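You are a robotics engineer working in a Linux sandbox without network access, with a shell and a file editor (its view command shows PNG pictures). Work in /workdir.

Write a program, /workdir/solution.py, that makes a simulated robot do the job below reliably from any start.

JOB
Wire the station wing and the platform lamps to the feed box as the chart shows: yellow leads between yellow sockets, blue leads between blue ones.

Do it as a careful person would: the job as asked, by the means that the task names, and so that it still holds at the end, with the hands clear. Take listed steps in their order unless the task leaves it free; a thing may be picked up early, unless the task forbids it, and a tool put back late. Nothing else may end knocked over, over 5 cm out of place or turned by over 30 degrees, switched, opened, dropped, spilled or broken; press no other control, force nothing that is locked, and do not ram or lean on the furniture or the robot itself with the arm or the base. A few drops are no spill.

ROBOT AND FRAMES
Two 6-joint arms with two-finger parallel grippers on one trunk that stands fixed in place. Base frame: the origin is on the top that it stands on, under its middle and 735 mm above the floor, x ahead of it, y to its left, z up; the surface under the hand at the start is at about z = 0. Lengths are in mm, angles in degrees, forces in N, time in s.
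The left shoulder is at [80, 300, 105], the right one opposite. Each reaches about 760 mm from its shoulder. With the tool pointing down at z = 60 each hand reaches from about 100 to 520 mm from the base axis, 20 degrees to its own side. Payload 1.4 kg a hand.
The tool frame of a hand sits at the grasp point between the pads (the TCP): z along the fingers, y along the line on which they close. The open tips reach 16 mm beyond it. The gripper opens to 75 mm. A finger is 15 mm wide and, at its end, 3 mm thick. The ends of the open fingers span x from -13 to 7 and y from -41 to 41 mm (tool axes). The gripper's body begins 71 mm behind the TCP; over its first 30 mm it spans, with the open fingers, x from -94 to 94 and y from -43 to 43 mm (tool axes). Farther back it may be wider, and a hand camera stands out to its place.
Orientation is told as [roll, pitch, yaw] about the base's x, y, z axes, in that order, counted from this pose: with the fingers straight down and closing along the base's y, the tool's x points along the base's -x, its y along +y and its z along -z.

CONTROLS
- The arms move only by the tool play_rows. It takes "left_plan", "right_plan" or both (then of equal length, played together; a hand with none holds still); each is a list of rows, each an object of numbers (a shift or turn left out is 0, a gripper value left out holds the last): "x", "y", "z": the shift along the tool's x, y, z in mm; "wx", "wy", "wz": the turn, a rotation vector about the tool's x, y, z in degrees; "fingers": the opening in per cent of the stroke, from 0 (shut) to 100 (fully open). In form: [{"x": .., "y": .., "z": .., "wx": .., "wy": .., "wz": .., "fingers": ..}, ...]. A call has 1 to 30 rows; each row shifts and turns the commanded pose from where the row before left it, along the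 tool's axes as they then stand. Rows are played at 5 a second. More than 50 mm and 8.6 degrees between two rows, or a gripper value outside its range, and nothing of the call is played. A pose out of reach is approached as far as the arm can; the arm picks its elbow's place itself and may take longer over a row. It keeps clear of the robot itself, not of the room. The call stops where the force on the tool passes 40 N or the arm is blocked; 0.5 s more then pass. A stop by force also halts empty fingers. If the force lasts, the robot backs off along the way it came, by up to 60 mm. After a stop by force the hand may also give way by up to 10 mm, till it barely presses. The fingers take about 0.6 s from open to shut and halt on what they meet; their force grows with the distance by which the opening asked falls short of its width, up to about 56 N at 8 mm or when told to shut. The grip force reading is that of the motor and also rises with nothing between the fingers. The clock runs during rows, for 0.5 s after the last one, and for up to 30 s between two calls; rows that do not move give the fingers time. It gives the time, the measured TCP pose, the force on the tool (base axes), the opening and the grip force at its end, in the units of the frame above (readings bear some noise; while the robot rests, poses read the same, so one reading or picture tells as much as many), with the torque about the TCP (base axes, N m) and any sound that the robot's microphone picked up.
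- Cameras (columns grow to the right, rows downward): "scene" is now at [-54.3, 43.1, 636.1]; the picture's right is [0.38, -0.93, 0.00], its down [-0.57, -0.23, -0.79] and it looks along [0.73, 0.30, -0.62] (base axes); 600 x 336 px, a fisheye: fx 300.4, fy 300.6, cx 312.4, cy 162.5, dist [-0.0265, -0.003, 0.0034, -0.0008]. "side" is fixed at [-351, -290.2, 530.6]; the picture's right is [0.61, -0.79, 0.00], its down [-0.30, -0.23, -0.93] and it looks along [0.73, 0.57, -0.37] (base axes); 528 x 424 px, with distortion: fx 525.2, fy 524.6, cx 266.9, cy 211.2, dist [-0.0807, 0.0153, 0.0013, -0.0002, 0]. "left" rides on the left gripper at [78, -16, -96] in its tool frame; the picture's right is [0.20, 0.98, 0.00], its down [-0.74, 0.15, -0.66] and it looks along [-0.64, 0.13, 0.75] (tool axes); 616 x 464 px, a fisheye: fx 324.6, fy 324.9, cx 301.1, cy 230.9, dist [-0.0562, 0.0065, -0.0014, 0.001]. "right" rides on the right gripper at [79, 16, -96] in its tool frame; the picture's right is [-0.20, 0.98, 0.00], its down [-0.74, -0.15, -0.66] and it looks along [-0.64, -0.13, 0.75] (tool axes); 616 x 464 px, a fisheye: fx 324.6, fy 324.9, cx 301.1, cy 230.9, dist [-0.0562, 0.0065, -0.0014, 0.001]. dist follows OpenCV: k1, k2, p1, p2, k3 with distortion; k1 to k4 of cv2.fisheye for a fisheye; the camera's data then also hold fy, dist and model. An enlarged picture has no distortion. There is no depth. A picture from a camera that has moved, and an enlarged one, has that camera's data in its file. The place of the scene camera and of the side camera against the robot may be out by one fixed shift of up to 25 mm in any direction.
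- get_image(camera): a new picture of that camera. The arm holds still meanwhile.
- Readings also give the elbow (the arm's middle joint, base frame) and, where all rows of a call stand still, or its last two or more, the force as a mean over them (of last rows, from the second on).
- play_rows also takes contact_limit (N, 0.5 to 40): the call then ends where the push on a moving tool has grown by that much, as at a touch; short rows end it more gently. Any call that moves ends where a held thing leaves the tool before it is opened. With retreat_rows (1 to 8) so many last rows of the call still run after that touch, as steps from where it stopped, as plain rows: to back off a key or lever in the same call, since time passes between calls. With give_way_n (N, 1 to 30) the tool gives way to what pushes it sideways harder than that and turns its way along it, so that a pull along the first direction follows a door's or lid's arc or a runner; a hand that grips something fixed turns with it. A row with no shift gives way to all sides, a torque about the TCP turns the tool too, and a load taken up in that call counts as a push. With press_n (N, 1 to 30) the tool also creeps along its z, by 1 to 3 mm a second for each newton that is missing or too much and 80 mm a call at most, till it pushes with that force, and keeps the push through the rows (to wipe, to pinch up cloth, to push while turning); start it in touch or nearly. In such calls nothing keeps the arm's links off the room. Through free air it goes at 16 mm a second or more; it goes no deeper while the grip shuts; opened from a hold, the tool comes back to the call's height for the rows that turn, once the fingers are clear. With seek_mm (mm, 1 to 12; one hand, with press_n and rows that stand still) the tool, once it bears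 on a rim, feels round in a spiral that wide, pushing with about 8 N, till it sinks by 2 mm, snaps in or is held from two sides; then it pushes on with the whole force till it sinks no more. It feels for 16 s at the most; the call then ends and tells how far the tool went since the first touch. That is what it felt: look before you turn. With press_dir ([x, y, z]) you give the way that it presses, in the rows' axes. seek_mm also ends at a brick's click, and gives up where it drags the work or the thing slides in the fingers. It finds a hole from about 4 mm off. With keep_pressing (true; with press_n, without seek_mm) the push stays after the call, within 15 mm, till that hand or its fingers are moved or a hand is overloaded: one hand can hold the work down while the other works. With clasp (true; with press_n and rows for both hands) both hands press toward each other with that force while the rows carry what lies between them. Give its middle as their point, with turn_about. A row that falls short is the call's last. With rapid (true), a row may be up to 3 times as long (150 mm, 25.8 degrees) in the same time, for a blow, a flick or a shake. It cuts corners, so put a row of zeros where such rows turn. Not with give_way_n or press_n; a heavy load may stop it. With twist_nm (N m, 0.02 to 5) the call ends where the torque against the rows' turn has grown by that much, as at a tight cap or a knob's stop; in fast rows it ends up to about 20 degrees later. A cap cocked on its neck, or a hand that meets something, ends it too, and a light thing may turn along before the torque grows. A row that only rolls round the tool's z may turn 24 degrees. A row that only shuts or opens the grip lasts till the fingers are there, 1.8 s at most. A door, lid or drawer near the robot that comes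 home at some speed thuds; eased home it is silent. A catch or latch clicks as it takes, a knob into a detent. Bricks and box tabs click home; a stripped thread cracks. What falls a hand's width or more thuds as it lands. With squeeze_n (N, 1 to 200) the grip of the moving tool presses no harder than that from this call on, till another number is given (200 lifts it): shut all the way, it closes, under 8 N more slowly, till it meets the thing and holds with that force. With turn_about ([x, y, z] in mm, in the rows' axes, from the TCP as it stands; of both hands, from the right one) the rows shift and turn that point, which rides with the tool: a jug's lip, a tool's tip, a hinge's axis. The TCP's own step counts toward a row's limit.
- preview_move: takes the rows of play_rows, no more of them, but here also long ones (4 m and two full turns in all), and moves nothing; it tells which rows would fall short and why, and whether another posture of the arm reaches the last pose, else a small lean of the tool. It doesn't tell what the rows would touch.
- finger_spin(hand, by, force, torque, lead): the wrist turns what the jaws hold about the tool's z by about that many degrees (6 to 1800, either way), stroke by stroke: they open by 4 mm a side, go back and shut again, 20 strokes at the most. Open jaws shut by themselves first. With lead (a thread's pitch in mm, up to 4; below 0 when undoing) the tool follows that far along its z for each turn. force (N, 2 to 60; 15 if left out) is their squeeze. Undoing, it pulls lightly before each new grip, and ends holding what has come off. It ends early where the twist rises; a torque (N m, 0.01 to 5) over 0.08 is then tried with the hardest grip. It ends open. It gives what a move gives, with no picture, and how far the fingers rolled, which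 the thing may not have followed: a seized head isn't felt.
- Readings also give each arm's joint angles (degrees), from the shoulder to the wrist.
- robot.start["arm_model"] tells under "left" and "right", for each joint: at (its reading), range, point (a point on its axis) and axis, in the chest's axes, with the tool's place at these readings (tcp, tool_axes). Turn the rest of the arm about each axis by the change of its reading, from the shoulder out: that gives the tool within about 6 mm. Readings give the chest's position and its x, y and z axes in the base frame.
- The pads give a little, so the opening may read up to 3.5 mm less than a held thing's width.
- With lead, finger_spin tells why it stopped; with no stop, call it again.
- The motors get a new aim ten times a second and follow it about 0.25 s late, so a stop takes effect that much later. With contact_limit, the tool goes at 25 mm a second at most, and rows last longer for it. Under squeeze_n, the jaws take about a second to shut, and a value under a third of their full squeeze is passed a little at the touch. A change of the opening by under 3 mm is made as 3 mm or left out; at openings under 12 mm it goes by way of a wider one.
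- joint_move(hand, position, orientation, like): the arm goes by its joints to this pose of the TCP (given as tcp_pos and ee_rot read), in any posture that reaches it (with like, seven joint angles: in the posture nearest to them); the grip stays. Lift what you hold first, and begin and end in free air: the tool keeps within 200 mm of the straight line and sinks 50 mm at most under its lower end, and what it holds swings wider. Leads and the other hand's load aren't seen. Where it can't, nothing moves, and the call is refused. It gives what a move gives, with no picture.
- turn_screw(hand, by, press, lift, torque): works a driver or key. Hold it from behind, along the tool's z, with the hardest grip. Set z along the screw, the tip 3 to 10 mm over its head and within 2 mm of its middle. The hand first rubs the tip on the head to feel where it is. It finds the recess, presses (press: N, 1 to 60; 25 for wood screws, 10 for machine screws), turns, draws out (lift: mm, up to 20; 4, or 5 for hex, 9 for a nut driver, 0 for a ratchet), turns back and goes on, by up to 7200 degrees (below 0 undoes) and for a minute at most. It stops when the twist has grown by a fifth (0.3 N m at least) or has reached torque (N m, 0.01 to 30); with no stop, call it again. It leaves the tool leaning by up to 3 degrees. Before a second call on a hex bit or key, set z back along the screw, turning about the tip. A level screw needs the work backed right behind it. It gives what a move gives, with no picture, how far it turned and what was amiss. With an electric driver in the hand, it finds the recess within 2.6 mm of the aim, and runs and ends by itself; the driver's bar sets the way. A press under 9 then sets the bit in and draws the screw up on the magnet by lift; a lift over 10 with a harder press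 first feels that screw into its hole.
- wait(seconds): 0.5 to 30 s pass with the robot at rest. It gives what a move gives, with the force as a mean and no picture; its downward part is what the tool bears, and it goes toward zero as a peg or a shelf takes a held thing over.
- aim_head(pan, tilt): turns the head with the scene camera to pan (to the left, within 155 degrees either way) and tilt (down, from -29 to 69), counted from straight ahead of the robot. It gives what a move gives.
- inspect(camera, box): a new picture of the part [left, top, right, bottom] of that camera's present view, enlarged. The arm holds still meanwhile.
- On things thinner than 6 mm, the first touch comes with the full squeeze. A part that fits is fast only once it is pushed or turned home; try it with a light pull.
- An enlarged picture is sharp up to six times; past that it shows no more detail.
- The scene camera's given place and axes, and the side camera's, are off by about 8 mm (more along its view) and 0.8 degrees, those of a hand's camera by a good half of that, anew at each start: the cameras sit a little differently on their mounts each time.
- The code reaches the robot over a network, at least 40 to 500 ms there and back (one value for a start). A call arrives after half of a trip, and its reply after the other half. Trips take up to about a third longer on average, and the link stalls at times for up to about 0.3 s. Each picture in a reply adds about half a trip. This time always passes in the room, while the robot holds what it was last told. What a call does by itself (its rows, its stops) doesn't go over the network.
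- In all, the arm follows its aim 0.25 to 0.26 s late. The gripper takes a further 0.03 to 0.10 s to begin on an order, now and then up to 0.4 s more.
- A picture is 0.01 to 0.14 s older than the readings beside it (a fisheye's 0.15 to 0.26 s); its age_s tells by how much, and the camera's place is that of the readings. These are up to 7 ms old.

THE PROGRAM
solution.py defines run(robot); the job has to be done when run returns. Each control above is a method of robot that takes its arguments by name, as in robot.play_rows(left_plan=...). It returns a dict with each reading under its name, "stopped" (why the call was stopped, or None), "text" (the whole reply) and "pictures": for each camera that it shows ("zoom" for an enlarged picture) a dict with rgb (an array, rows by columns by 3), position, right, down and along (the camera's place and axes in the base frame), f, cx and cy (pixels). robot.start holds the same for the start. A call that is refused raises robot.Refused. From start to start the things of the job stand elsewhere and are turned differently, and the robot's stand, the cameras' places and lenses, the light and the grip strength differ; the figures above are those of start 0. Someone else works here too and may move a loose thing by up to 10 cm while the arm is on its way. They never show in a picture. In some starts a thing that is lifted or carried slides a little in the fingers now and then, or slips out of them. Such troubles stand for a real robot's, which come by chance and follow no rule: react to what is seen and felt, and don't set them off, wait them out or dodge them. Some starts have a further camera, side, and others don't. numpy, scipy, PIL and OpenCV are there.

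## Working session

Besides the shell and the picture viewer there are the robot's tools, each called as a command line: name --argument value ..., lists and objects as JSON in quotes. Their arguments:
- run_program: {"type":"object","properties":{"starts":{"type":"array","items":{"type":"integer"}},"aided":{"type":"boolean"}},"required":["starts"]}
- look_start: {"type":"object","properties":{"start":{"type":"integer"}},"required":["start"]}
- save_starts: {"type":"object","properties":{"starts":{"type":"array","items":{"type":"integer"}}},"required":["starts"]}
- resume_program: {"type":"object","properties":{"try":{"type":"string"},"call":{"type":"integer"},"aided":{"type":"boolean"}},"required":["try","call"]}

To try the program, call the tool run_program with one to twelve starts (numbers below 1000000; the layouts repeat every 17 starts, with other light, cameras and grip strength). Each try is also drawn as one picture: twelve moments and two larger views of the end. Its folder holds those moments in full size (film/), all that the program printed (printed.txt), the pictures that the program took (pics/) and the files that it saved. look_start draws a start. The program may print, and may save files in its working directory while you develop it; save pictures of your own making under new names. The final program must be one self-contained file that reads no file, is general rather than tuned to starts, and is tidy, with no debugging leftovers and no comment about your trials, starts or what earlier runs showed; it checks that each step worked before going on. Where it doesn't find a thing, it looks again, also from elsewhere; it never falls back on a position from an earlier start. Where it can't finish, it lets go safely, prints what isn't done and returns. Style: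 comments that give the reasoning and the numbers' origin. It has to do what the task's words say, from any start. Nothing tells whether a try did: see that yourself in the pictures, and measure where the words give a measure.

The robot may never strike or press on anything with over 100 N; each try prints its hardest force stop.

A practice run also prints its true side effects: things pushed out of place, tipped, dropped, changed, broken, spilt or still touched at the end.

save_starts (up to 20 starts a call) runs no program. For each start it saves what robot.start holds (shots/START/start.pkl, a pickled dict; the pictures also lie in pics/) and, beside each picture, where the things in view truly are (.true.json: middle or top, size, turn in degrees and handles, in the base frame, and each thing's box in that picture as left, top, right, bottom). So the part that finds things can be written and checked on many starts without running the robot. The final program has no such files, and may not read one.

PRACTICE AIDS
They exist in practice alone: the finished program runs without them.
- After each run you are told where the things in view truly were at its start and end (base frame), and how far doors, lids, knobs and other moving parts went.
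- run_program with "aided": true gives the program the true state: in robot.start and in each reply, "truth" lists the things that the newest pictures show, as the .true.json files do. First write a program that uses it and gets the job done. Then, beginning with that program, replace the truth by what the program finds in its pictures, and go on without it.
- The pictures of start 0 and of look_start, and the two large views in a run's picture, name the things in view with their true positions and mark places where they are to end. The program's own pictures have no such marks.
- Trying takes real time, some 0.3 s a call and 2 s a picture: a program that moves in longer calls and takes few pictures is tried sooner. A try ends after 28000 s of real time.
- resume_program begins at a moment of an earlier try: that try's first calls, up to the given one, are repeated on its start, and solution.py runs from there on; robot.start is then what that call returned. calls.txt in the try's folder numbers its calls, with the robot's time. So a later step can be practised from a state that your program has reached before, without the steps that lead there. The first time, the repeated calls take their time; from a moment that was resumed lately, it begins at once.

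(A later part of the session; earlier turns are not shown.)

```bash
cd /workdir; cat src/p3_arm.py src/p4_plug.py
```

```text
# ---------------------------------------------------------------- the left arm
# The links' sizes are those of robot.start["arm_model"], turned to right angles.

ARM_FOOT = np.array([60.0, 300.0, 105.0])
JOINT_RANGE = np.array([[-148, 173], [-88, 118], [2, 175], [-88, 88], [2, 178], [-118, 118]], float)
WRIST_TO_TCP = np.array([44.0, 0.0, 166.3])
# Friction makes each joint stop this far short of its command, going up and going down.
LAG_UP = np.array([0.42, 1.1, 0.8, 1.5, 1.2, 0.9])
LAG_DOWN = np.array([0.40, 1.5, 1.3, 1.5, 1.3, 0.9])
STIFFNESS = np.radians([80, 80, 80, 10, 10, 10])  # N m for each degree of lag


def chain(q):
    """The joints' axes, a point on each, and the tool's pose, in the base frame."""
    links = (((0, 0, 0), -EZ, 0), ((20, 0, 0), EY, 0), ((0, 0, 264), EY, 90),
             ((245, 0, 60), EY, 90), ((0, 0, -74), EX, 90), ((0, 0, 0), EZ, 0))
    axes, points, frame, place = [], [], np.eye(3), ARM_FOOT
    for angle, (offset, axis, zero) in zip(q, links):
        place = place + frame @ offset
        frame = frame @ turn(axis * (angle - zero))
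        axes.append(frame @ axis)
        points.append(place)
    return np.array(axes), np.array(points), pose(frame @ DOWN, place + frame @ DOWN @ WRIST_TO_TCP)


def tool_at(q):
    return chain(q)[2]


def moves_at(q):
    """How the TCP moves for a degree of each joint."""
    axes, points, tool = chain(q)
    return np.radians(np.cross(axes, tool[:3, 3] - points))


def joints_for(tool):
    """The joint angles for a tool pose in the base frame, elbow up; beyond its reach the arm points there."""
    wrist = apply(tool, -WRIST_TO_TCP) - ARM_FOOT
    swing = heading_of(wrist)
    m = turn(-swing * EZ) @ tool[:3, :3] @ DOWN
    pitch, yaw, roll = np.arctan2(m[0, 2], m[2, 2]), np.arcsin(np.clip(-m[1, 2], -1, 1)), np.arctan2(m[1, 0], m[1, 1])
    out, up = np.hypot(wrist[0], wrist[1]) - 20 + 74 * np.sin(pitch), wrist[2] + 74 * np.cos(pitch)
    upper, fore = 264.0, np.hypot(245, 60)
    span = np.clip(np.hypot(out, up), 20, upper + fore - 1e-6)
    elbow = np.pi - np.arccos((upper ** 2 + fore ** 2 - span ** 2) / (2 * upper * fore)) + np.arctan2(60, 245)
    shoulder = np.arctan2(out, up) - np.arccos((upper ** 2 + span ** 2 - fore ** 2) / (2 * upper * span))
    return np.r_[-swing, np.degrees([shoulder, elbow, pitch + np.pi - shoulder - elbow, yaw + np.pi / 2, roll])]


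def raised(q, height):
    """The joint angles at which the shoulder alone has lifted the hand by that much."""
    return q + (0, height / moves_at(q)[1, 2], 0, 0, 0, 0)


def lead_for(q, point, force):
    """How far the commands must lead the joints to press with `force` at `point` (base frame)."""
    axes, points, _ = chain(q)
    return (axes * np.cross(point - points, force)).sum(1) / 1000 / STIFFNESS


def weight_torques(q):
    """Roughly the torque (N m) that the arm's weight puts on each joint; only its shape matters."""
    axes, points, tool = chain(q)
    middles = np.array([(points[1] + points[2]) / 2, (points[2] + points[3]) / 2, (points[3] + points[4]) / 2,
                        points[4], apply(tool, (-40, 0, -95))])
    weights = np.array([13.0, 10.0, 4.5, 4.0, 8.0]) * np.triu(np.ones((6, 5)), -1)
    levers = (weights @ middles - weights.sum(1)[:, None] * points) / 1000
    return axes[:, 1] * levers[:, 0] - axes[:, 0] * levers[:, 1]


class Calibration:
    """Where the hand truly is for given readings: a Kalman filter, fed with the hand camera's
    views of the board. Its state holds each joint's zero error, sag under weight and play,
    the error of the camera's mount and the board's place."""

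    ZERO, SAG, PLAY, MOUNT, BOARD = (slice(k, k + 6) for k in range(0, 30, 6))

    def __init__(self, mount, board):
        self.mount_read, self.board_seen = mount, board
        self.x = np.zeros(30)
        self.x[self.SAG] = (0, 0.04, 0.03, 0.35, 0.4, 0)
        self.x[self.PLAY] = (0.18, 0.03, 0.03, 0.12, 0.15, 0.12)
        self.covariance = np.diag(np.square([1, 1, 1.5, 3, 2.5, 2.5,
                                             1e-3, 0.04, 0.04, 0.2, 0.3, 1e-3,
                                             0.08, 0.04, 0.04, 0.1, 0.1, 0.1,
                                             0.6, 0.6, 0.6, 3, 3, 3,
                                             1, 1, 1.5, 20, 20, 8]))

    def mount(self, x=None):
        return nudged(self.mount_read, (self.x if x is None else x)[self.MOUNT])

    def board(self, x=None):
        """The board's pose in the base frame."""
        return nudged(self.board_seen, (self.x if x is None else x)[self.BOARD])

    def errors(self, q, drive, x=None):
        """True minus read joint angles. `drive` is -1 to 1: which way each motor last pulled."""
        x = self.x if x is None else x
        return x[self.ZERO] + x[self.SAG] * weight_torques(q) - x[self.PLAY] * drive

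    def tool(self, q, drive, x=None):
        return inverse(self.board(x)) @ tool_at(q + self.errors(q, drive, x))

    def joints(self, tool, drive=0.0):
        """The readings at which the tool truly has this pose in the board's frame."""
        q = joints_for(self.board() @ tool)
        return q - self.errors(q, drive)

    def limits(self, q):
        """The least and the greatest readings: a joint's range binds both its reading and its true angle."""
        errors = self.errors(q, 0.0)
        return JOINT_RANGE[:, 0] - np.minimum(errors, 0), JOINT_RANGE[:, 1] - np.maximum(errors, 0)

    def learn(self, miss_at, noise, gate=np.inf):
        """Takes in a measurement; miss_at(x) is how far it is from what the state x predicts."""
        x = self.x
        for _ in range(2):
            miss, slope = jacobian(miss_at, x)
            miss = miss + slope @ (self.x - x)
            spread = slope @ self.covariance @ slope.T + noise
            gain = self.covariance @ slope.T @ np.linalg.inv(spread)
            x = self.x - gain @ miss
        surprise = np.sqrt(miss @ np.linalg.solve(spread, miss))
        if surprise < gate:
            self.x, self.covariance = x, self.covariance - gain @ slope @ self.covariance
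        return surprise


def read_tool(reply):
    roll, pitch, yaw = reply["left_ee_rot"]
    return pose(turn(yaw * EZ) @ turn(pitch * EY) @ turn(roll * EX) @ DOWN, reply["left_tcp_pos"])


def rows_for(step, count):
    """So many rows that make this step, given in the tool's frame, along a straight line."""
    spin = turn_of(step) / count
    return [dict(zip(("x", "y", "z", "wx", "wy", "wz"), np.r_[turn(spin * k).T @ step[:3, 3] / count, spin].tolist()))
            for k in range(count)]


class Arm:
    """Moves the left arm by its joints, making up for their friction."""

    def __init__(self, robot):
        self.robot = robot
        self.snapped = False  # whether a plug was heard to go home
        self.adrift = False   # whether the commanded pose is known only roughly
        self.note(robot.start)
        self.command = self.q.copy()

    def note(self, reply):
        self.reply = reply
        self.q = joints_for(read_tool(reply))
        self.width = reply["left_gripper_width"]
        self.snapped |= "snap" in reply["text"]
        self.adrift |= bool(reply["stopped"]) or "out of reach" in reply["text"]
        say_if("out of reach" in reply["text"], 'NOTE', [l[-90:] for l in reply["text"].split('\n') if 'out of reach' in l])
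        say_if('heard' in reply["text"], '  HEARD', [l for l in reply["text"].split('\n') if 'heard' in l], reply['t'])
        return reply

    @property
    def drive(self):
        lag = self.command - self.q
        return np.clip(lag / np.where(lag > 0, LAG_UP, LAG_DOWN), -1, 1)

    def rows_to(self, commands):
        rows, last = [], tool_at(self.command)
        for target in map(tool_at, commands):
            step, last = inverse(last) @ target, target
            # Just inside the limits of a row, 50 mm and 8.6 degrees.
            rows += rows_for(step, int(max(np.linalg.norm(step[:3, 3]) / 48, np.linalg.norm(turn_of(step)) / 8.4)) + 1)
        return rows

    def reaches(self, commands):
        text = self.robot.preview_move(left_plan=self.rows_to(commands))["text"]
        return "short by" not in text

    def play(self, commands, rest=1):
        """Plays these joint commands, one row each, and `rest` rows that stand still."""
        rows = self.rows_to(commands) + [{"x": 0}] * rest
        self.command = commands[-1]
        for k in range(0, len(rows), 30):
            reply = self.note(self.robot.play_rows(left_plan=rows[k:k + 30]))
            say_if(k + 30 >= len(rows), '    ~', reply['t'], len(rows), self.q.round(0), (self.command - self.q).round(1), [l for l in reply['text'].split('\n') if not l.startswith(('left_', 'right_', 't:', 'chest', 'head', 'left joints'))] or '')
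            if reply["stopped"]:
                say('STOPPED', reply["stopped"][:70], reply["t"], (self.command - self.q).round(1), reply["left_contact_force"])
                self.command = self.q.copy()
                return False
        return True

    def anchor(self):
        """Rows are steps from the commanded pose, which a stop or a pose out of reach shifts by an unknown
        amount. A joint move to where the hand is makes it known again; that needs free air."""
        q = np.clip(self.q, JOINT_RANGE[:, 0] + 1, JOINT_RANGE[:, 1] - 1)
        tool = tool_at(q)
        m = tool[:3, :3] @ DOWN
        angles = np.degrees([np.arctan2(m[2, 1], m[2, 2]), -np.arcsin(m[2, 0]), np.arctan2(m[1, 0], m[0, 0])])
        try:
            self.note(self.robot.joint_move(hand="left", position=tool[:3, 3].tolist(), orientation=angles.tolist(),
                                            like=np.insert(q, 2, 0).tolist()))
            say('NOTE anchored', self.command - q, self.q - q)
            self.command, self.adrift = q, False
        except self.robot.Refused as why:
            say('NOTE anchor refused', why)
            pass  # the next move tries again from elsewhere

    def follow(self, path):
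        """Leads the readings along a path of joint angles: each joint that is to move is commanded
        ahead by its lag."""
        commands, last, lead = [], self.q, np.clip(self.command - self.q, -LAG_DOWN, LAG_UP)
        for q in path:
            lead = np.where(q - last > 0.05, LAG_UP, np.where(q - last < -0.05, -LAG_DOWN, lead))
            commands.append(np.clip(q + lead, JOINT_RANGE[:, 0] + 0.3, JOINT_RANGE[:, 1] - 0.3))
            last = q
        return self.play(commands)

    def sweep(self, corners, degrees=6.0, mm=35.0):
        """Follows straight lines in joint space through the corners, at about that much a row."""
        corners = np.array([self.q, *corners])
        places = np.array([tool_at(q)[:3, 3] for q in corners])
        lengths = np.maximum(np.abs(np.diff(corners, axis=0)).max(1) / degrees,
                             np.linalg.norm(np.diff(places, axis=0), axis=1) / mm)
        reached = np.r_[0, np.cumsum(lengths + 1e-6)]
        stops = np.linspace(0, reached[-1], int(reached[-1]) + 2)[1:]
        return self.follow(np.array([np.interp(stops, reached, angles) for angles in corners.T]).T)

    def grip(self, width, **options):
        self.note(self.robot.play_rows(left_plan=[{"fingers": min(width / 0.75, 100)}], **options))
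        return self.width

    def ease(self):
        """Takes back the commands to where the joints are; under a push they are wound up like springs."""
        self.play(np.linspace(self.command, self.q, int(np.abs(self.command - self.q).max() / 3) + 2)[1:])

    def release(self, width):
        """Opens the fingers from a hold, with the full squeeze for next time. Unless it is eased first, the arm jumps."""
        self.ease()
        self.grip(width, squeeze_n=200)


# ---------------------------------------------------------------- the plugs
# A plug's frame: the origin at the shoulder where the pin leaves the body, x towards the tip.
# Lying on the table it rests on a flat of its six-sided body, with z up.

PIN, AXIS_HEIGHT = 14.0, 5.6
MIDDLE = np.array([-13.5, 0.0, 0.0])  # of the body
BODY = ((0.0, 5.4), (-1.0, 6.43), (-25.0, 6.43), (-27.0, 4.93))  # x and the radius of the corners there
RELIEF = ((-27.0, 3.5), (-35.0, 2.3))
# Mixes of red, green and blue that are lower on a plug than on the table, the chart or a finger.
OUTSIDE = {"blue": np.array([1.0, 0.0, -0.6]), "yellow": np.array([0.0, -0.5, 1.0])}


def lying(middle, heading):
    axes = turn(heading * EZ)
    return pose(axes, middle - axes @ MIDDLE)


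def flat(plug):
    return lying(apply(plug, MIDDLE), heading_of(plug[:3, 0]))


def plug_edges(eye, colour):
    """The outline and the creases of a plug's body, and the outline of its relief, as seen from `eye`."""
    corners = np.array([[(x, r * np.cos(a), r * np.sin(a)) for a in np.radians(np.arange(0, 360, 60))]
                        for x, r in BODY])
    following = np.roll(corners, -1, 1)
    sides = unit(np.cross(corners[1:] - corners[:-1], following[:-1] - corners[:-1]))
    normals = np.concatenate([np.tile(EX, (1, 6, 1)), sides, np.tile(-EX, (1, 6, 1))])
    rows = []

    def add(a, b, first, second, count):
        facing = sum(normal @ unit(eye - a) > 0.03 for normal in (first, second))
        if facing:
            rows.extend(edge_line(a, b, *((first + second, OUTSIDE[colour]) if facing == 1 else (0 * EX, (1, 1, 1))), count))

    for k in range(6):
        add(corners[1, k], corners[2, k], normals[2, k], normals[2, k - 1], 24)
        for ring in range(4):
            add(corners[ring, k], following[ring, k], normals[ring, k], normals[ring + 1, k], 6)
    across = unit(np.cross(EX, eye))
    for out in (across, -across):
        (x0, r0), (x1, r1) = RELIEF
        rows += edge_line(x0 * EX + r0 * out, x1 * EX + r1 * out, out, OUTSIDE[colour], 9)[2:]
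    return Edges(rows)


def fit_plug(picture, camera, plug, colour, spread, clear=None, near=False):
    """Fits a plug's edges, starting from the pose `plug`, which is `near` if it is less than a millimetre out.
    `spread` bounds its turns and shifts along its own axes; clear(points) tells which points are not hidden.
    Gives the pose and the share of the edges that fit."""
    def edges_from(eye, creases):
        edges = plug_edges(eye, colour)
        keep = edges.out.any(1) | creases
        return edges.part(keep if clear is None else keep & clear(apply(plug, edges.points)))

    def placed(x):
        return plug @ pose(place=MIDDLE) @ pose(turn(x[:3]), x[3:]) @ pose(place=-MIDDLE)

    # The creases lie close together and mislead from afar, so the outline comes first.
    mm = picture.focal[0] / np.linalg.norm(plug[:3, 3] - camera[:3, 3])
    for creases, reaches in ((False, (5 * mm, 4 * mm, 2 * mm, mm)), (True, (0.7 * mm, 0.4 * mm, 3, 3)))[near:]:
        x, _, share, _ = fit_edges([picture], lambda eye: edges_from(eye, creases),
                                   lambda x: inverse(placed(x)) @ camera, spread, [max(int(r), 3) for r in reaches])
        plug = placed(x)
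    return plug, share


def strength_of(hue, colour):
    """How surely, from 0 to 1, a hue, counted from the table's, is this colour."""
    return np.clip((hue - 0.38 if colour == "yellow" else -hue - 0.45) / 0.3, 0, 1).astype(np.float32)


class TopView:
    """A map of what lies on the table, with one cell to the mm. It is made from pictures of one camera,
    the sharpest first, and holds for each colour how surely a cell has it."""

    def __init__(self, pictures, camera, low, high):
        x, y = np.meshgrid(np.arange(low[0], high[0]), np.arange(low[1], high[1]))
        self.points = np.stack([x, y, np.full(x.shape, AXIS_HEIGHT)], -1)
        seen, hue = np.zeros(x.shape, bool), np.zeros(x.shape, np.float32)
        for picture in pictures:
            pixels = picture.pixels(camera, self.points)
            new = picture.shows(pixels) & ~seen
            hue[new] = hue_of(picture.sample(pixels, cv2.GaussianBlur(picture.rgb, (0, 0), 0.8)))[new]
            seen |= new
        on_table = seen & ((x < EDGE) | (np.abs(y) > END))
        self.table_hue = np.median(hue[on_table]) if on_table.any() else np.median(hue)
        self.colour = {colour: seen * strength_of(hue - self.table_hue, colour) for colour in OUTSIDE}
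        self.cells = {colour: self.points[(strength > 0.5) & on_table] - 2 * EZ for colour, strength in self.colour.items()}

    def bend(self, plug, colour):
        """By how many degrees this plug would have to turn to lie in line with its cord. That is sought 27 mm
        behind the relief; an arc bends by twice the angle of its chord."""
        x, y, _ = (apply(inverse(plug), self.cells[colour]) - RELIEF[1][0] * EX).T
        angles = np.degrees(np.arctan2(y, -x))[np.abs(np.hypot(x, y) - 27) < 2]
        return np.clip(-2 * min(angles[np.abs(angles) < 70], key=abs, default=0), -60, 60)

    def clutter(self, tool, own, colour, margin=3):
        """The area (mm^2) of cords and plugs that fingers at this pose would come down on or sweep up,
        not counting the plug of this colour that lies at `own` and the start of its cord."""
        area = 0
        for kind, points in self.cells.items():
            points = points[np.abs(points - tool[:3, 3]).max(1) < 60]
            local = apply(inverse(own), points)
            foreign = (np.abs(local[:, 1]) > 8.5) | (local[:, 0] > 3) | (local[:, 0] < -55) | (kind != colour)
            points = apply(inverse(tool), points[foreign])
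            points[:, 1] = np.maximum(np.abs(points[:, 1]) - OPEN / 2, 0)
            area += (outside(points, 0) < margin).sum()
        return area

    def plugs(self, colour, least):
        """What looks like lying plugs of this colour, best first: the pose, how well a plug's shape matches
        there (0.9 or more for a plug in full view, up to 0.75 for cords), and how well it would if turned round."""
        grid = np.stack(np.meshgrid(*[np.arange(-26, 27)] * 2), -1)
        parts = ((1.0, -26, -1, 0, 5), (0.35, -37, -28, 0, 2.2),                     # body and relief
                 (-0.5, -26, 0, 9.5, 13), (-0.5, 1.5, 8, 0, 6), (-0.25, -39, -32, 6, 9))  # bare around them
        scores = []
        for heading in range(0, 360, 10):
            along = grid @ towards(heading)[:2] + MIDDLE[0]
            across = np.abs(grid @ towards(heading + 90)[:2])
            masks = [(w, (along > a) & (along < b) & (across >= c) & (across < d)) for w, a, b, c, d in parts]
            kernel = sum(w * mask / mask.sum() for w, mask in masks) / 1.35
            scores.append(cv2.filter2D(self.colour[colour], -1, kernel.astype(np.float32)))
        # A plug that leans on the board may have its middle a little over the edge.
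        best, which = np.max(scores, 0) * (height_under(self.points, BOARD, -5) == 0), np.argmax(scores, 0)
        while best.max() > least:
            cell = np.unravel_index(best.argmax(), best.shape)
            heading = 10 * which[cell]
            yield lying(self.points[cell], heading), best[cell], scores[which[cell] - 18][cell]
            ends = [np.round(cell[::-1] + k * towards(heading)[:2]).astype(int).tolist() for k in (-14, 14)]
            cv2.line(best, *ends, 0, 15)
```

```bash
cd /workdir; cat src/p5_hand.py src/p6_survey.py
```

```text
# ---------------------------------------------------------------- the hand and its camera

PARKED = np.array([0, -35, 75, 25, 90, 0.0])  # leaning back and raised, over the head camera's lines of sight


@lru_cache
def gripper(width):
    """The gripper, opened that wide, as convex parts in the tool's frame. A finger is slim for 30 mm and
    then flares; its front edge is straight, and its back edge slopes to the corner of the body."""
    sections = ((16, -8, 3), (-14, -39, 8), (-66, -94, 25))  # z, the back edge's x, the thickness
    fingers = [[(x, side * (width / 2 + out), z) for z, back, thick in pair for x in (7, back) for out in (0, thick)]
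               for pair in (sections[:2], sections[1:]) for side in (-1, 1)]
    blocks = (product((-94, 10), (-45, 45), (-66, -110)),     # the body
              product((-80, -8), (-35, 35), (-110, -210)),    # the wrist
              product((77, 113), (-34, 2), (-102, -138)))     # the camera
    return [ConvexHull(list(corners)) for corners in (*fingers, *blocks)]


def outside(points, width):
    """About how far points, given in the tool's frame, lie outside the gripper."""
    return np.min([(points @ part.equations[:, :3].T + part.equations[:, 3]).max(-1) for part in gripper(round(width))], 0)


def clearance(tool, width, points):
    near = apply(inverse(tool), points)
    return outside(near[(np.abs(near) < (130, 70, 220)).all(1)], width).min(initial=20)


def tops_of(blocks):
    """Points all over the blocks' tops, which are what a hand from above would meet."""
    return np.array([(x, y, z1) for (x0, y0, _), (x1, y1, z1) in blocks
                     for x in np.linspace(x0, x1, int((x1 - x0) / 8) + 2) for y in np.linspace(y0, y1, int((y1 - y0) / 4) + 2)])


def skin_of(plugs):
    """Points on the surface of these plugs."""
    ring = [(x, r * np.cos(a), r * np.sin(a)) for x, r in ((PIN, 2), (7, 2), *product(range(-24, 1, 4), [6.2]), *RELIEF)
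            for a in np.radians(np.arange(0, 360, 60))]
    return np.array([apply(plug, ring) for plug in plugs]).reshape(-1, 3)


def standing(socket, heading=0.0):
    """The pose of a plug that is home in this socket, for a hand that points along `heading`."""
    return pose(turn(heading * EZ) @ turn(90 * EY) @ turn(180 * EX), socket)


class Hand:
    """The left hand in the board's frame: where it is, how it gets somewhere and what it sees."""

    def __init__(self, robot, arm, board):
        self.robot, self.arm = robot, arm
        self.lens = Picture(robot.start["pictures"]["left"])
        self.calibration = Calibration(inverse(read_tool(robot.start)) @ self.lens.read, board)
        self.scenery = tops_of([*BOARD, LAMPS])
        self.taken = []  # the sockets in which plugs stand

    def tool(self):
        return self.calibration.tool(self.arm.q, self.arm.drive)

    def camera(self):
        return self.tool() @ self.calibration.mount()

    def room(self, tool):
        """How far the tightest joint is from its end. The elbow is stretched at 14 degrees."""
        q = self.calibration.joints(tool)
        low, high = self.calibration.limits(q)
        return min((q - low).min(), (high - q).min(), (q[2] - 14.1) / 4)

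    def stretch(self, q):
        """With the elbow bent by less than 55 degrees, the hand lies up to 15 mm short of where the
        calibration has it. Gives about that many mm."""
        return 0.4 * max(55 - q[2], 0)

    def foot(self):
        return apply(inverse(self.calibration.board()), ARM_FOOT)

    def corrected(self, goal, tool, wanted, gain=1.0):
        """The joint angles to aim at instead of `goal`, which has brought the tool to `tool` and not to `wanted`.
        Where a joint of the wrist is at its end, the first three keep the place right at the cost of the turn."""
        board = self.calibration.board()
        goal = goal + gain * (joints_for(board @ wanted) - joints_for(board @ tool))
        low, high = self.calibration.limits(goal)
        within = np.clip(goal, low + 2, high - 2)
        moves = moves_at(within)
        within[:3] += np.linalg.solve(moves[:3] @ moves[:3].T + 0.2 * np.eye(3), moves[:3] @ ((goal - within) @ moves))
        within[2] = max(within[2], 18)
        return within

    def shift(self, by, mm=10):
        """Moves the tool along a straight line, at about so many mm a row."""
        tool = self.tool()
        return self.arm.sweep([self.corrected(self.arm.q, tool, shifted(tool, by * k / 3)) for k in (1, 2, 3)], mm / 5, mm)

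    def rising(self, tool):
        """How a thing that the hand holds at this pose moves for each mm that the shoulder alone lifts it."""
        axes, points, _ = chain(self.arm.q)
        board = self.calibration.board()
        move = np.cross(axes[1], apply(board, tool[:3, 3]) - points[1]) @ board[:3, :3]
        return move / move[2]

    def give(self):
        """How many mm the shoulder gives way to a newton on the fingertips."""
        return np.degrees(moves_at(self.arm.q)[1, 2]) ** 2 / 1000 / np.degrees(STIFFNESS[1])

    def sink(self, by):
        """Lets the hand down with the shoulder alone, which is exact, since friction holds the other joints."""
        return self.arm.follow([raised(self.arm.q, -by * k / 3) for k in (1, 2, 3, 3)])

    def obstacles(self, loose=()):
        """Points that are in the fingers' way: on the board, on the plugs that stand in it and on these loose ones."""
        return np.concatenate([self.scenery, skin_of([*map(standing, self.taken), *loose])])

    def past_fingers(self, points):
        """Which of these points the fingers do not hide from the hand's camera."""
        points = apply(inverse(self.tool()), points)[:, None]
        sights = points + (self.calibration.mount()[:3, 3] - points) * np.linspace(0.01, 0.6, 24)[:, None]
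        return outside(sights, self.arm.width).min(1) > 0.5

    def picture(self):
        return Picture(self.robot.get_image(camera="left")["pictures"]["left"])

    def enlarged(self, camera, points):
        return Picture(self.robot.inspect(camera="left", box=self.lens.box(camera, points))["pictures"]["zoom"])

    def look(self, sweeps=(0, 4), least=0.55):
        """Takes a picture and learns from the board in it. Gives the picture, the camera's pose,
        and whether the board bore that pose out."""
        calibration, q, drive, picture = self.calibration, self.arm.q, self.arm.drive, self.picture()
        for span in sweeps:
            camera = sweep_camera(picture, self.camera(), span) if span else self.camera()
            camera, information, share, count = track_board([picture], camera, (12, 12, 8, 8, 5, 3, 3))
            noise = np.linalg.inv(information + np.eye(6) * 1e-3) + np.diag(np.repeat([0.15, 0.6 + self.stretch(q)], 3) ** 2)
            say('  look', span, difference(camera, self.camera()).round(1), round(share, 2), count)
            if share > least and count > 80 and calibration.learn(
                    lambda x: difference(calibration.tool(q, drive, x) @ calibration.mount(x), camera), noise, 7) < 7:
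                return picture, camera, True
        return picture, self.camera(), False

    def travel(self, q, margin=40):
        """Goes to the joint angles q. Wherever the straight way would pass less than `margin` over the
        table, the scenery or the arching cords of standing plugs, the shoulder lifts the whole arm."""
        if self.arm.adrift:
            self.arm.anchor()
        start = self.arm.q
        points = np.concatenate([((part.points[:, None] + part.points) / 2)[np.triu_indices(8)]
                                 for part in gripper(round(self.arm.width))])
        blocks = np.array([*BOARD, LAMPS, BACKDROP, *((socket - 50, socket + (50, 50, 65)) for socket in self.taken)])

        def lift_at(joints):
            for lift in np.arange(0, 60, 1.5):
                p = apply(self.calibration.tool(joints - lift * np.eye(6)[1], 0), points)
                if (p[:, 2] - height_under(p, blocks, 12)).min() > margin:
                    break
            return lift

        way = np.linspace(start, q, 13)
        lifts = np.array([lift_at(joints) for joints in way])
        way[:, 1] -= np.max([lift - 3 * np.abs(np.arange(13) - k) for k, lift in enumerate(lifts)], 0)
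        arrived = self.arm.sweep([*way, q])
        # In free air no joint lags by more than 2 degrees.
        if arrived and (self.arm.adrift or np.abs(self.arm.command - self.arm.q).max() > 2.8):
            self.arm.anchor()
        return arrived

    def arrive(self, q, steeply=True):
        """Joints that stick cannot make small steps, but they do stop within a millimetre of the same
        place after the same run-up. So every fine move starts from about a degree back. The wrist turns
        against the shoulder's swing to keep the fingers in line, and against the elbow to come down steeply."""
        moves = moves_at(q)
        way = np.array([0.7, 1, 0.8, -1.4 if steeply else 1.2, -1.2 * np.sign(moves[4] @ moves[0]), 1.2])
        start, back = self.arm.q, q - way
        count = int(np.abs(back - start).max() / 2.5) + 1
        return self.arm.follow([*np.linspace(start, back, count + 1)[1:], *np.linspace(back, q, 4)])

    def calibrate(self):
        """Looks at the board from a few postures. The first is high, since the head camera's idea of
        the board's place may be 30 mm out and the hand's readings 6 degrees."""
        learnt = 0
        for place, aside, tilt in (((-90, 0, 200), 0, 10), ((-80, 90, 140), -20, 50), ((-80, -90, 140), 25, 20),
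                                   ((-110, 40, 150), -60, 10), ((-120, -40, 220), 20, 30), ((-100, 0, 130), 50, 40)):
            heading = heading_of(place - self.foot()) + aside
            tools = [pose(turn(heading * EZ) @ turn(-t * EY) @ DOWN, place) for t in range(tilt, 70, 5)]
            tools = [tool for tool in tools if self.room(tool) > 4]
            if tools and self.travel(self.calibration.joints(tools[0]), 60):
                learnt += self.look((0, 5, 14), 0.68)[2]
            if learnt == 4:
                break
        say('cal', self.calibration.x)
        return learnt >= 2


# ---------------------------------------------------------------- the view from the head

class Survey:
    """Finds the board and the loose plugs with the head's camera while the arm is parked."""

    AREA = (-450, -520), (135, 520)  # all that the arm can reach

    def __init__(self, robot):
        self.robot = robot
        self.board = self.camera = self.wide = self.top = None
        self.views, self.close = [], []

    def picture(self):
        return Picture(self.robot.get_image(camera="scene")["pictures"]["scene"])

    def zoom(self, box):
        return Picture(self.robot.inspect(camera="scene", box=box)["pictures"]["zoom"])

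    def enlarged(self, points):
        return self.zoom(self.wide.box(self.camera, points))

    def find_board(self):
        for pan, tilt in ((25, 52), (55, 45), (-5, 45), (25, 35), (85, 45), (-35, 45)):
            self.robot.aim_head(pan=pan, tilt=tilt)
            self.robot.wait(seconds=0.5)
            wide = self.wide = self.picture()
            for guess in board_guesses(wide):
                self.camera, _, share, count = track_board([wide], inverse(guess) @ wide.read, (6, 4, 3, 3))
                # On the board itself three quarters of the edges fit, elsewhere less than half.
                if share > 0.6 and count > 300:
                    close = [self.enlarged([(-30, y - 110, 0), (30, y + 110, TOP)]) for y in (-170, 0, 170)]
                    self.camera = track_board(close, self.camera, (8, 5, 3, 3))[0]
                    seen = wide.read @ inverse(self.camera)
                    self.board = pose(turn(heading_of(seen[:3, 0]) * EZ), seen[:3, 3] * (1, 1, 0))
                    return True
        return False

    def look(self):
        """Takes the pictures for what follows. Cords show only if the work area is enlarged, in four parts."""
        self.wide, self.close = self.picture(), []
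        left, top, right, bottom = self.wide.box(self.camera, list(product((-280, 60), (-340, 340), [0])))
        x, y = (left + right) // 2, (top + bottom) // 2
        self.views = [self.zoom([a, b, c, d]) for (a, c), (b, d)
                      in product(((left, x + 2), (x - 2, right)), ((top, y + 2), (y - 2, bottom)))] + [self.wide]
        self.top = TopView(self.views, self.camera, *self.AREA)
        dump('survey', self.enlarged([(-250, -330, 0), (-250, 330, 0), (60, -330, 100), (60, 330, 100)]), camera=self.camera)

    def showing(self, pictures, point, border):
        return next((p for p in pictures if p.shows(p.pixels(self.camera, point), border)), None)

    def filled(self, socket, colour):
        """How much of the space over a socket has this colour: nearly all if a plug stands there, over a third if
        a cord then hides it, and up to a half for a cord alone. Lower than 10 mm, the socket's ring would count."""
        across = unit(np.cross(self.camera[:3, 3] - socket, EZ))
        points = np.array([[socket + a * across + z * EZ for a in range(-3, 4)] for z in range(10, 25)])
        picture = self.showing(self.views, socket + 17 * EZ, 20) or self.wide
        share = strength_of(hue_of(picture.sample(picture.pixels(self.camera, points))) - self.top.table_hue, colour).mean()
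        say_if(share < 0.8, '  STANDS', socket[1], round(share, 2))
        return share

    def plugs(self, colour, count, taken):
        """The `count` things on the table that look most like lying plugs of this colour, apart from the plugs in
        the `taken` sockets. Each has its pose and a mark: over 1.5 for a plug in full view, up to 1.2 for cords."""
        eye, upright = self.camera[:3, 3], np.reshape([socket + z * EZ for socket in taken for z in range(0, 40, 4)], (-1, 3))
        free = (match for match in self.top.plugs(colour, 0.5)
                if (np.linalg.norm(np.cross(upright - eye, unit(apply(match[0], MIDDLE) - eye)), axis=1) > 8).all())
        for plug, *scores in islice(free, count):
            middle, heading, fits = apply(plug, MIDDLE), heading_of(plug[:3, 0]), []
            if not self.showing(self.close, middle, 80):
                self.close.append(self.enlarged([middle]))
            picture = self.showing(self.close, middle, 80) or self.close[-1]
            for (by, score), roll in product(zip((0, 180), scores), (0, 30)):
                start = lying(middle, heading + by) @ pose(turn(roll * EX))
                fit, share = fit_plug(picture, self.camera, start, colour, (3, 3, 10, 5, 5, 1))
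                fits.append((flat(fit), score + share))
            say('  survey', colour, np.round(scores, 2), np.round([f[1] for f in fits], 2), middle, round(heading))
            yield max(fits, key=lambda fit: fit[1])
```

```bash
cd /workdir; cp -r src src_ctx11; cat edit.py; cat dev.py | head -30; for d in runs/031_start* runs/039_start*; do echo $d $(grep -c '^PLUG' $d/log.txt) $(tail -1 $d/calls.txt | cut -c1-20); done
```

```text
P1,P2,P3,P4,P5,P6,P7,P8=[__import__('glob').glob(f'/workdir/src/p{i}_*.py')[0] for i in range(1,9)]
def sub(path, old, new):
    s=open(path).read()
    assert s.count(old)==1, (path, old, s.count(old))
    open(path,'w').write(s.replace(old,new))
import core
core.say=lambda *a:None; core.say_if=lambda *a:None; core.dump=lambda *a,**k:None
from core import *
import pickle
np.set_printoptions(precision=2,suppress=True,linewidth=200)
class R: pass
def robot(s):
    r=R(); r.start=pickle.load(open(f'shots/{s}/start.pkl','rb')); return r
runs/031_start136 10 580 712.4 s inspect
runs/031_start137 12 717 1022.4 s inspect
runs/031_start138 8 824 1033.4 s inspect
runs/031_start139 10 669 878.3 s inspect
runs/031_start140 10 610 973.8 s inspect
runs/031_start141 8 574 903.2 s inspect
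runs/031_start144 12 809 1130.4 s inspect
runs/031_start145 15 792 1110.5 s inspect
runs/031_start147 12 816 1050.7 s inspect
runs/031_start148 10 560 781.9 s inspect
runs/031_start149 16 859 1377.1 s inspect
runs/031_start151 12 817 1153.6 s inspect
runs/039_start136 23 1247 1547.1 s get_im
runs/039_start137 29 1418 2027.2 s inspec
runs/039_start139 15 753 1045.5 s play_ro
runs/039_start140 7 491 716.5 s play_row
runs/039_start143 12 810 1047.6 s get_ima
runs/039_start148 25 1133 1675.0 s inspec
```

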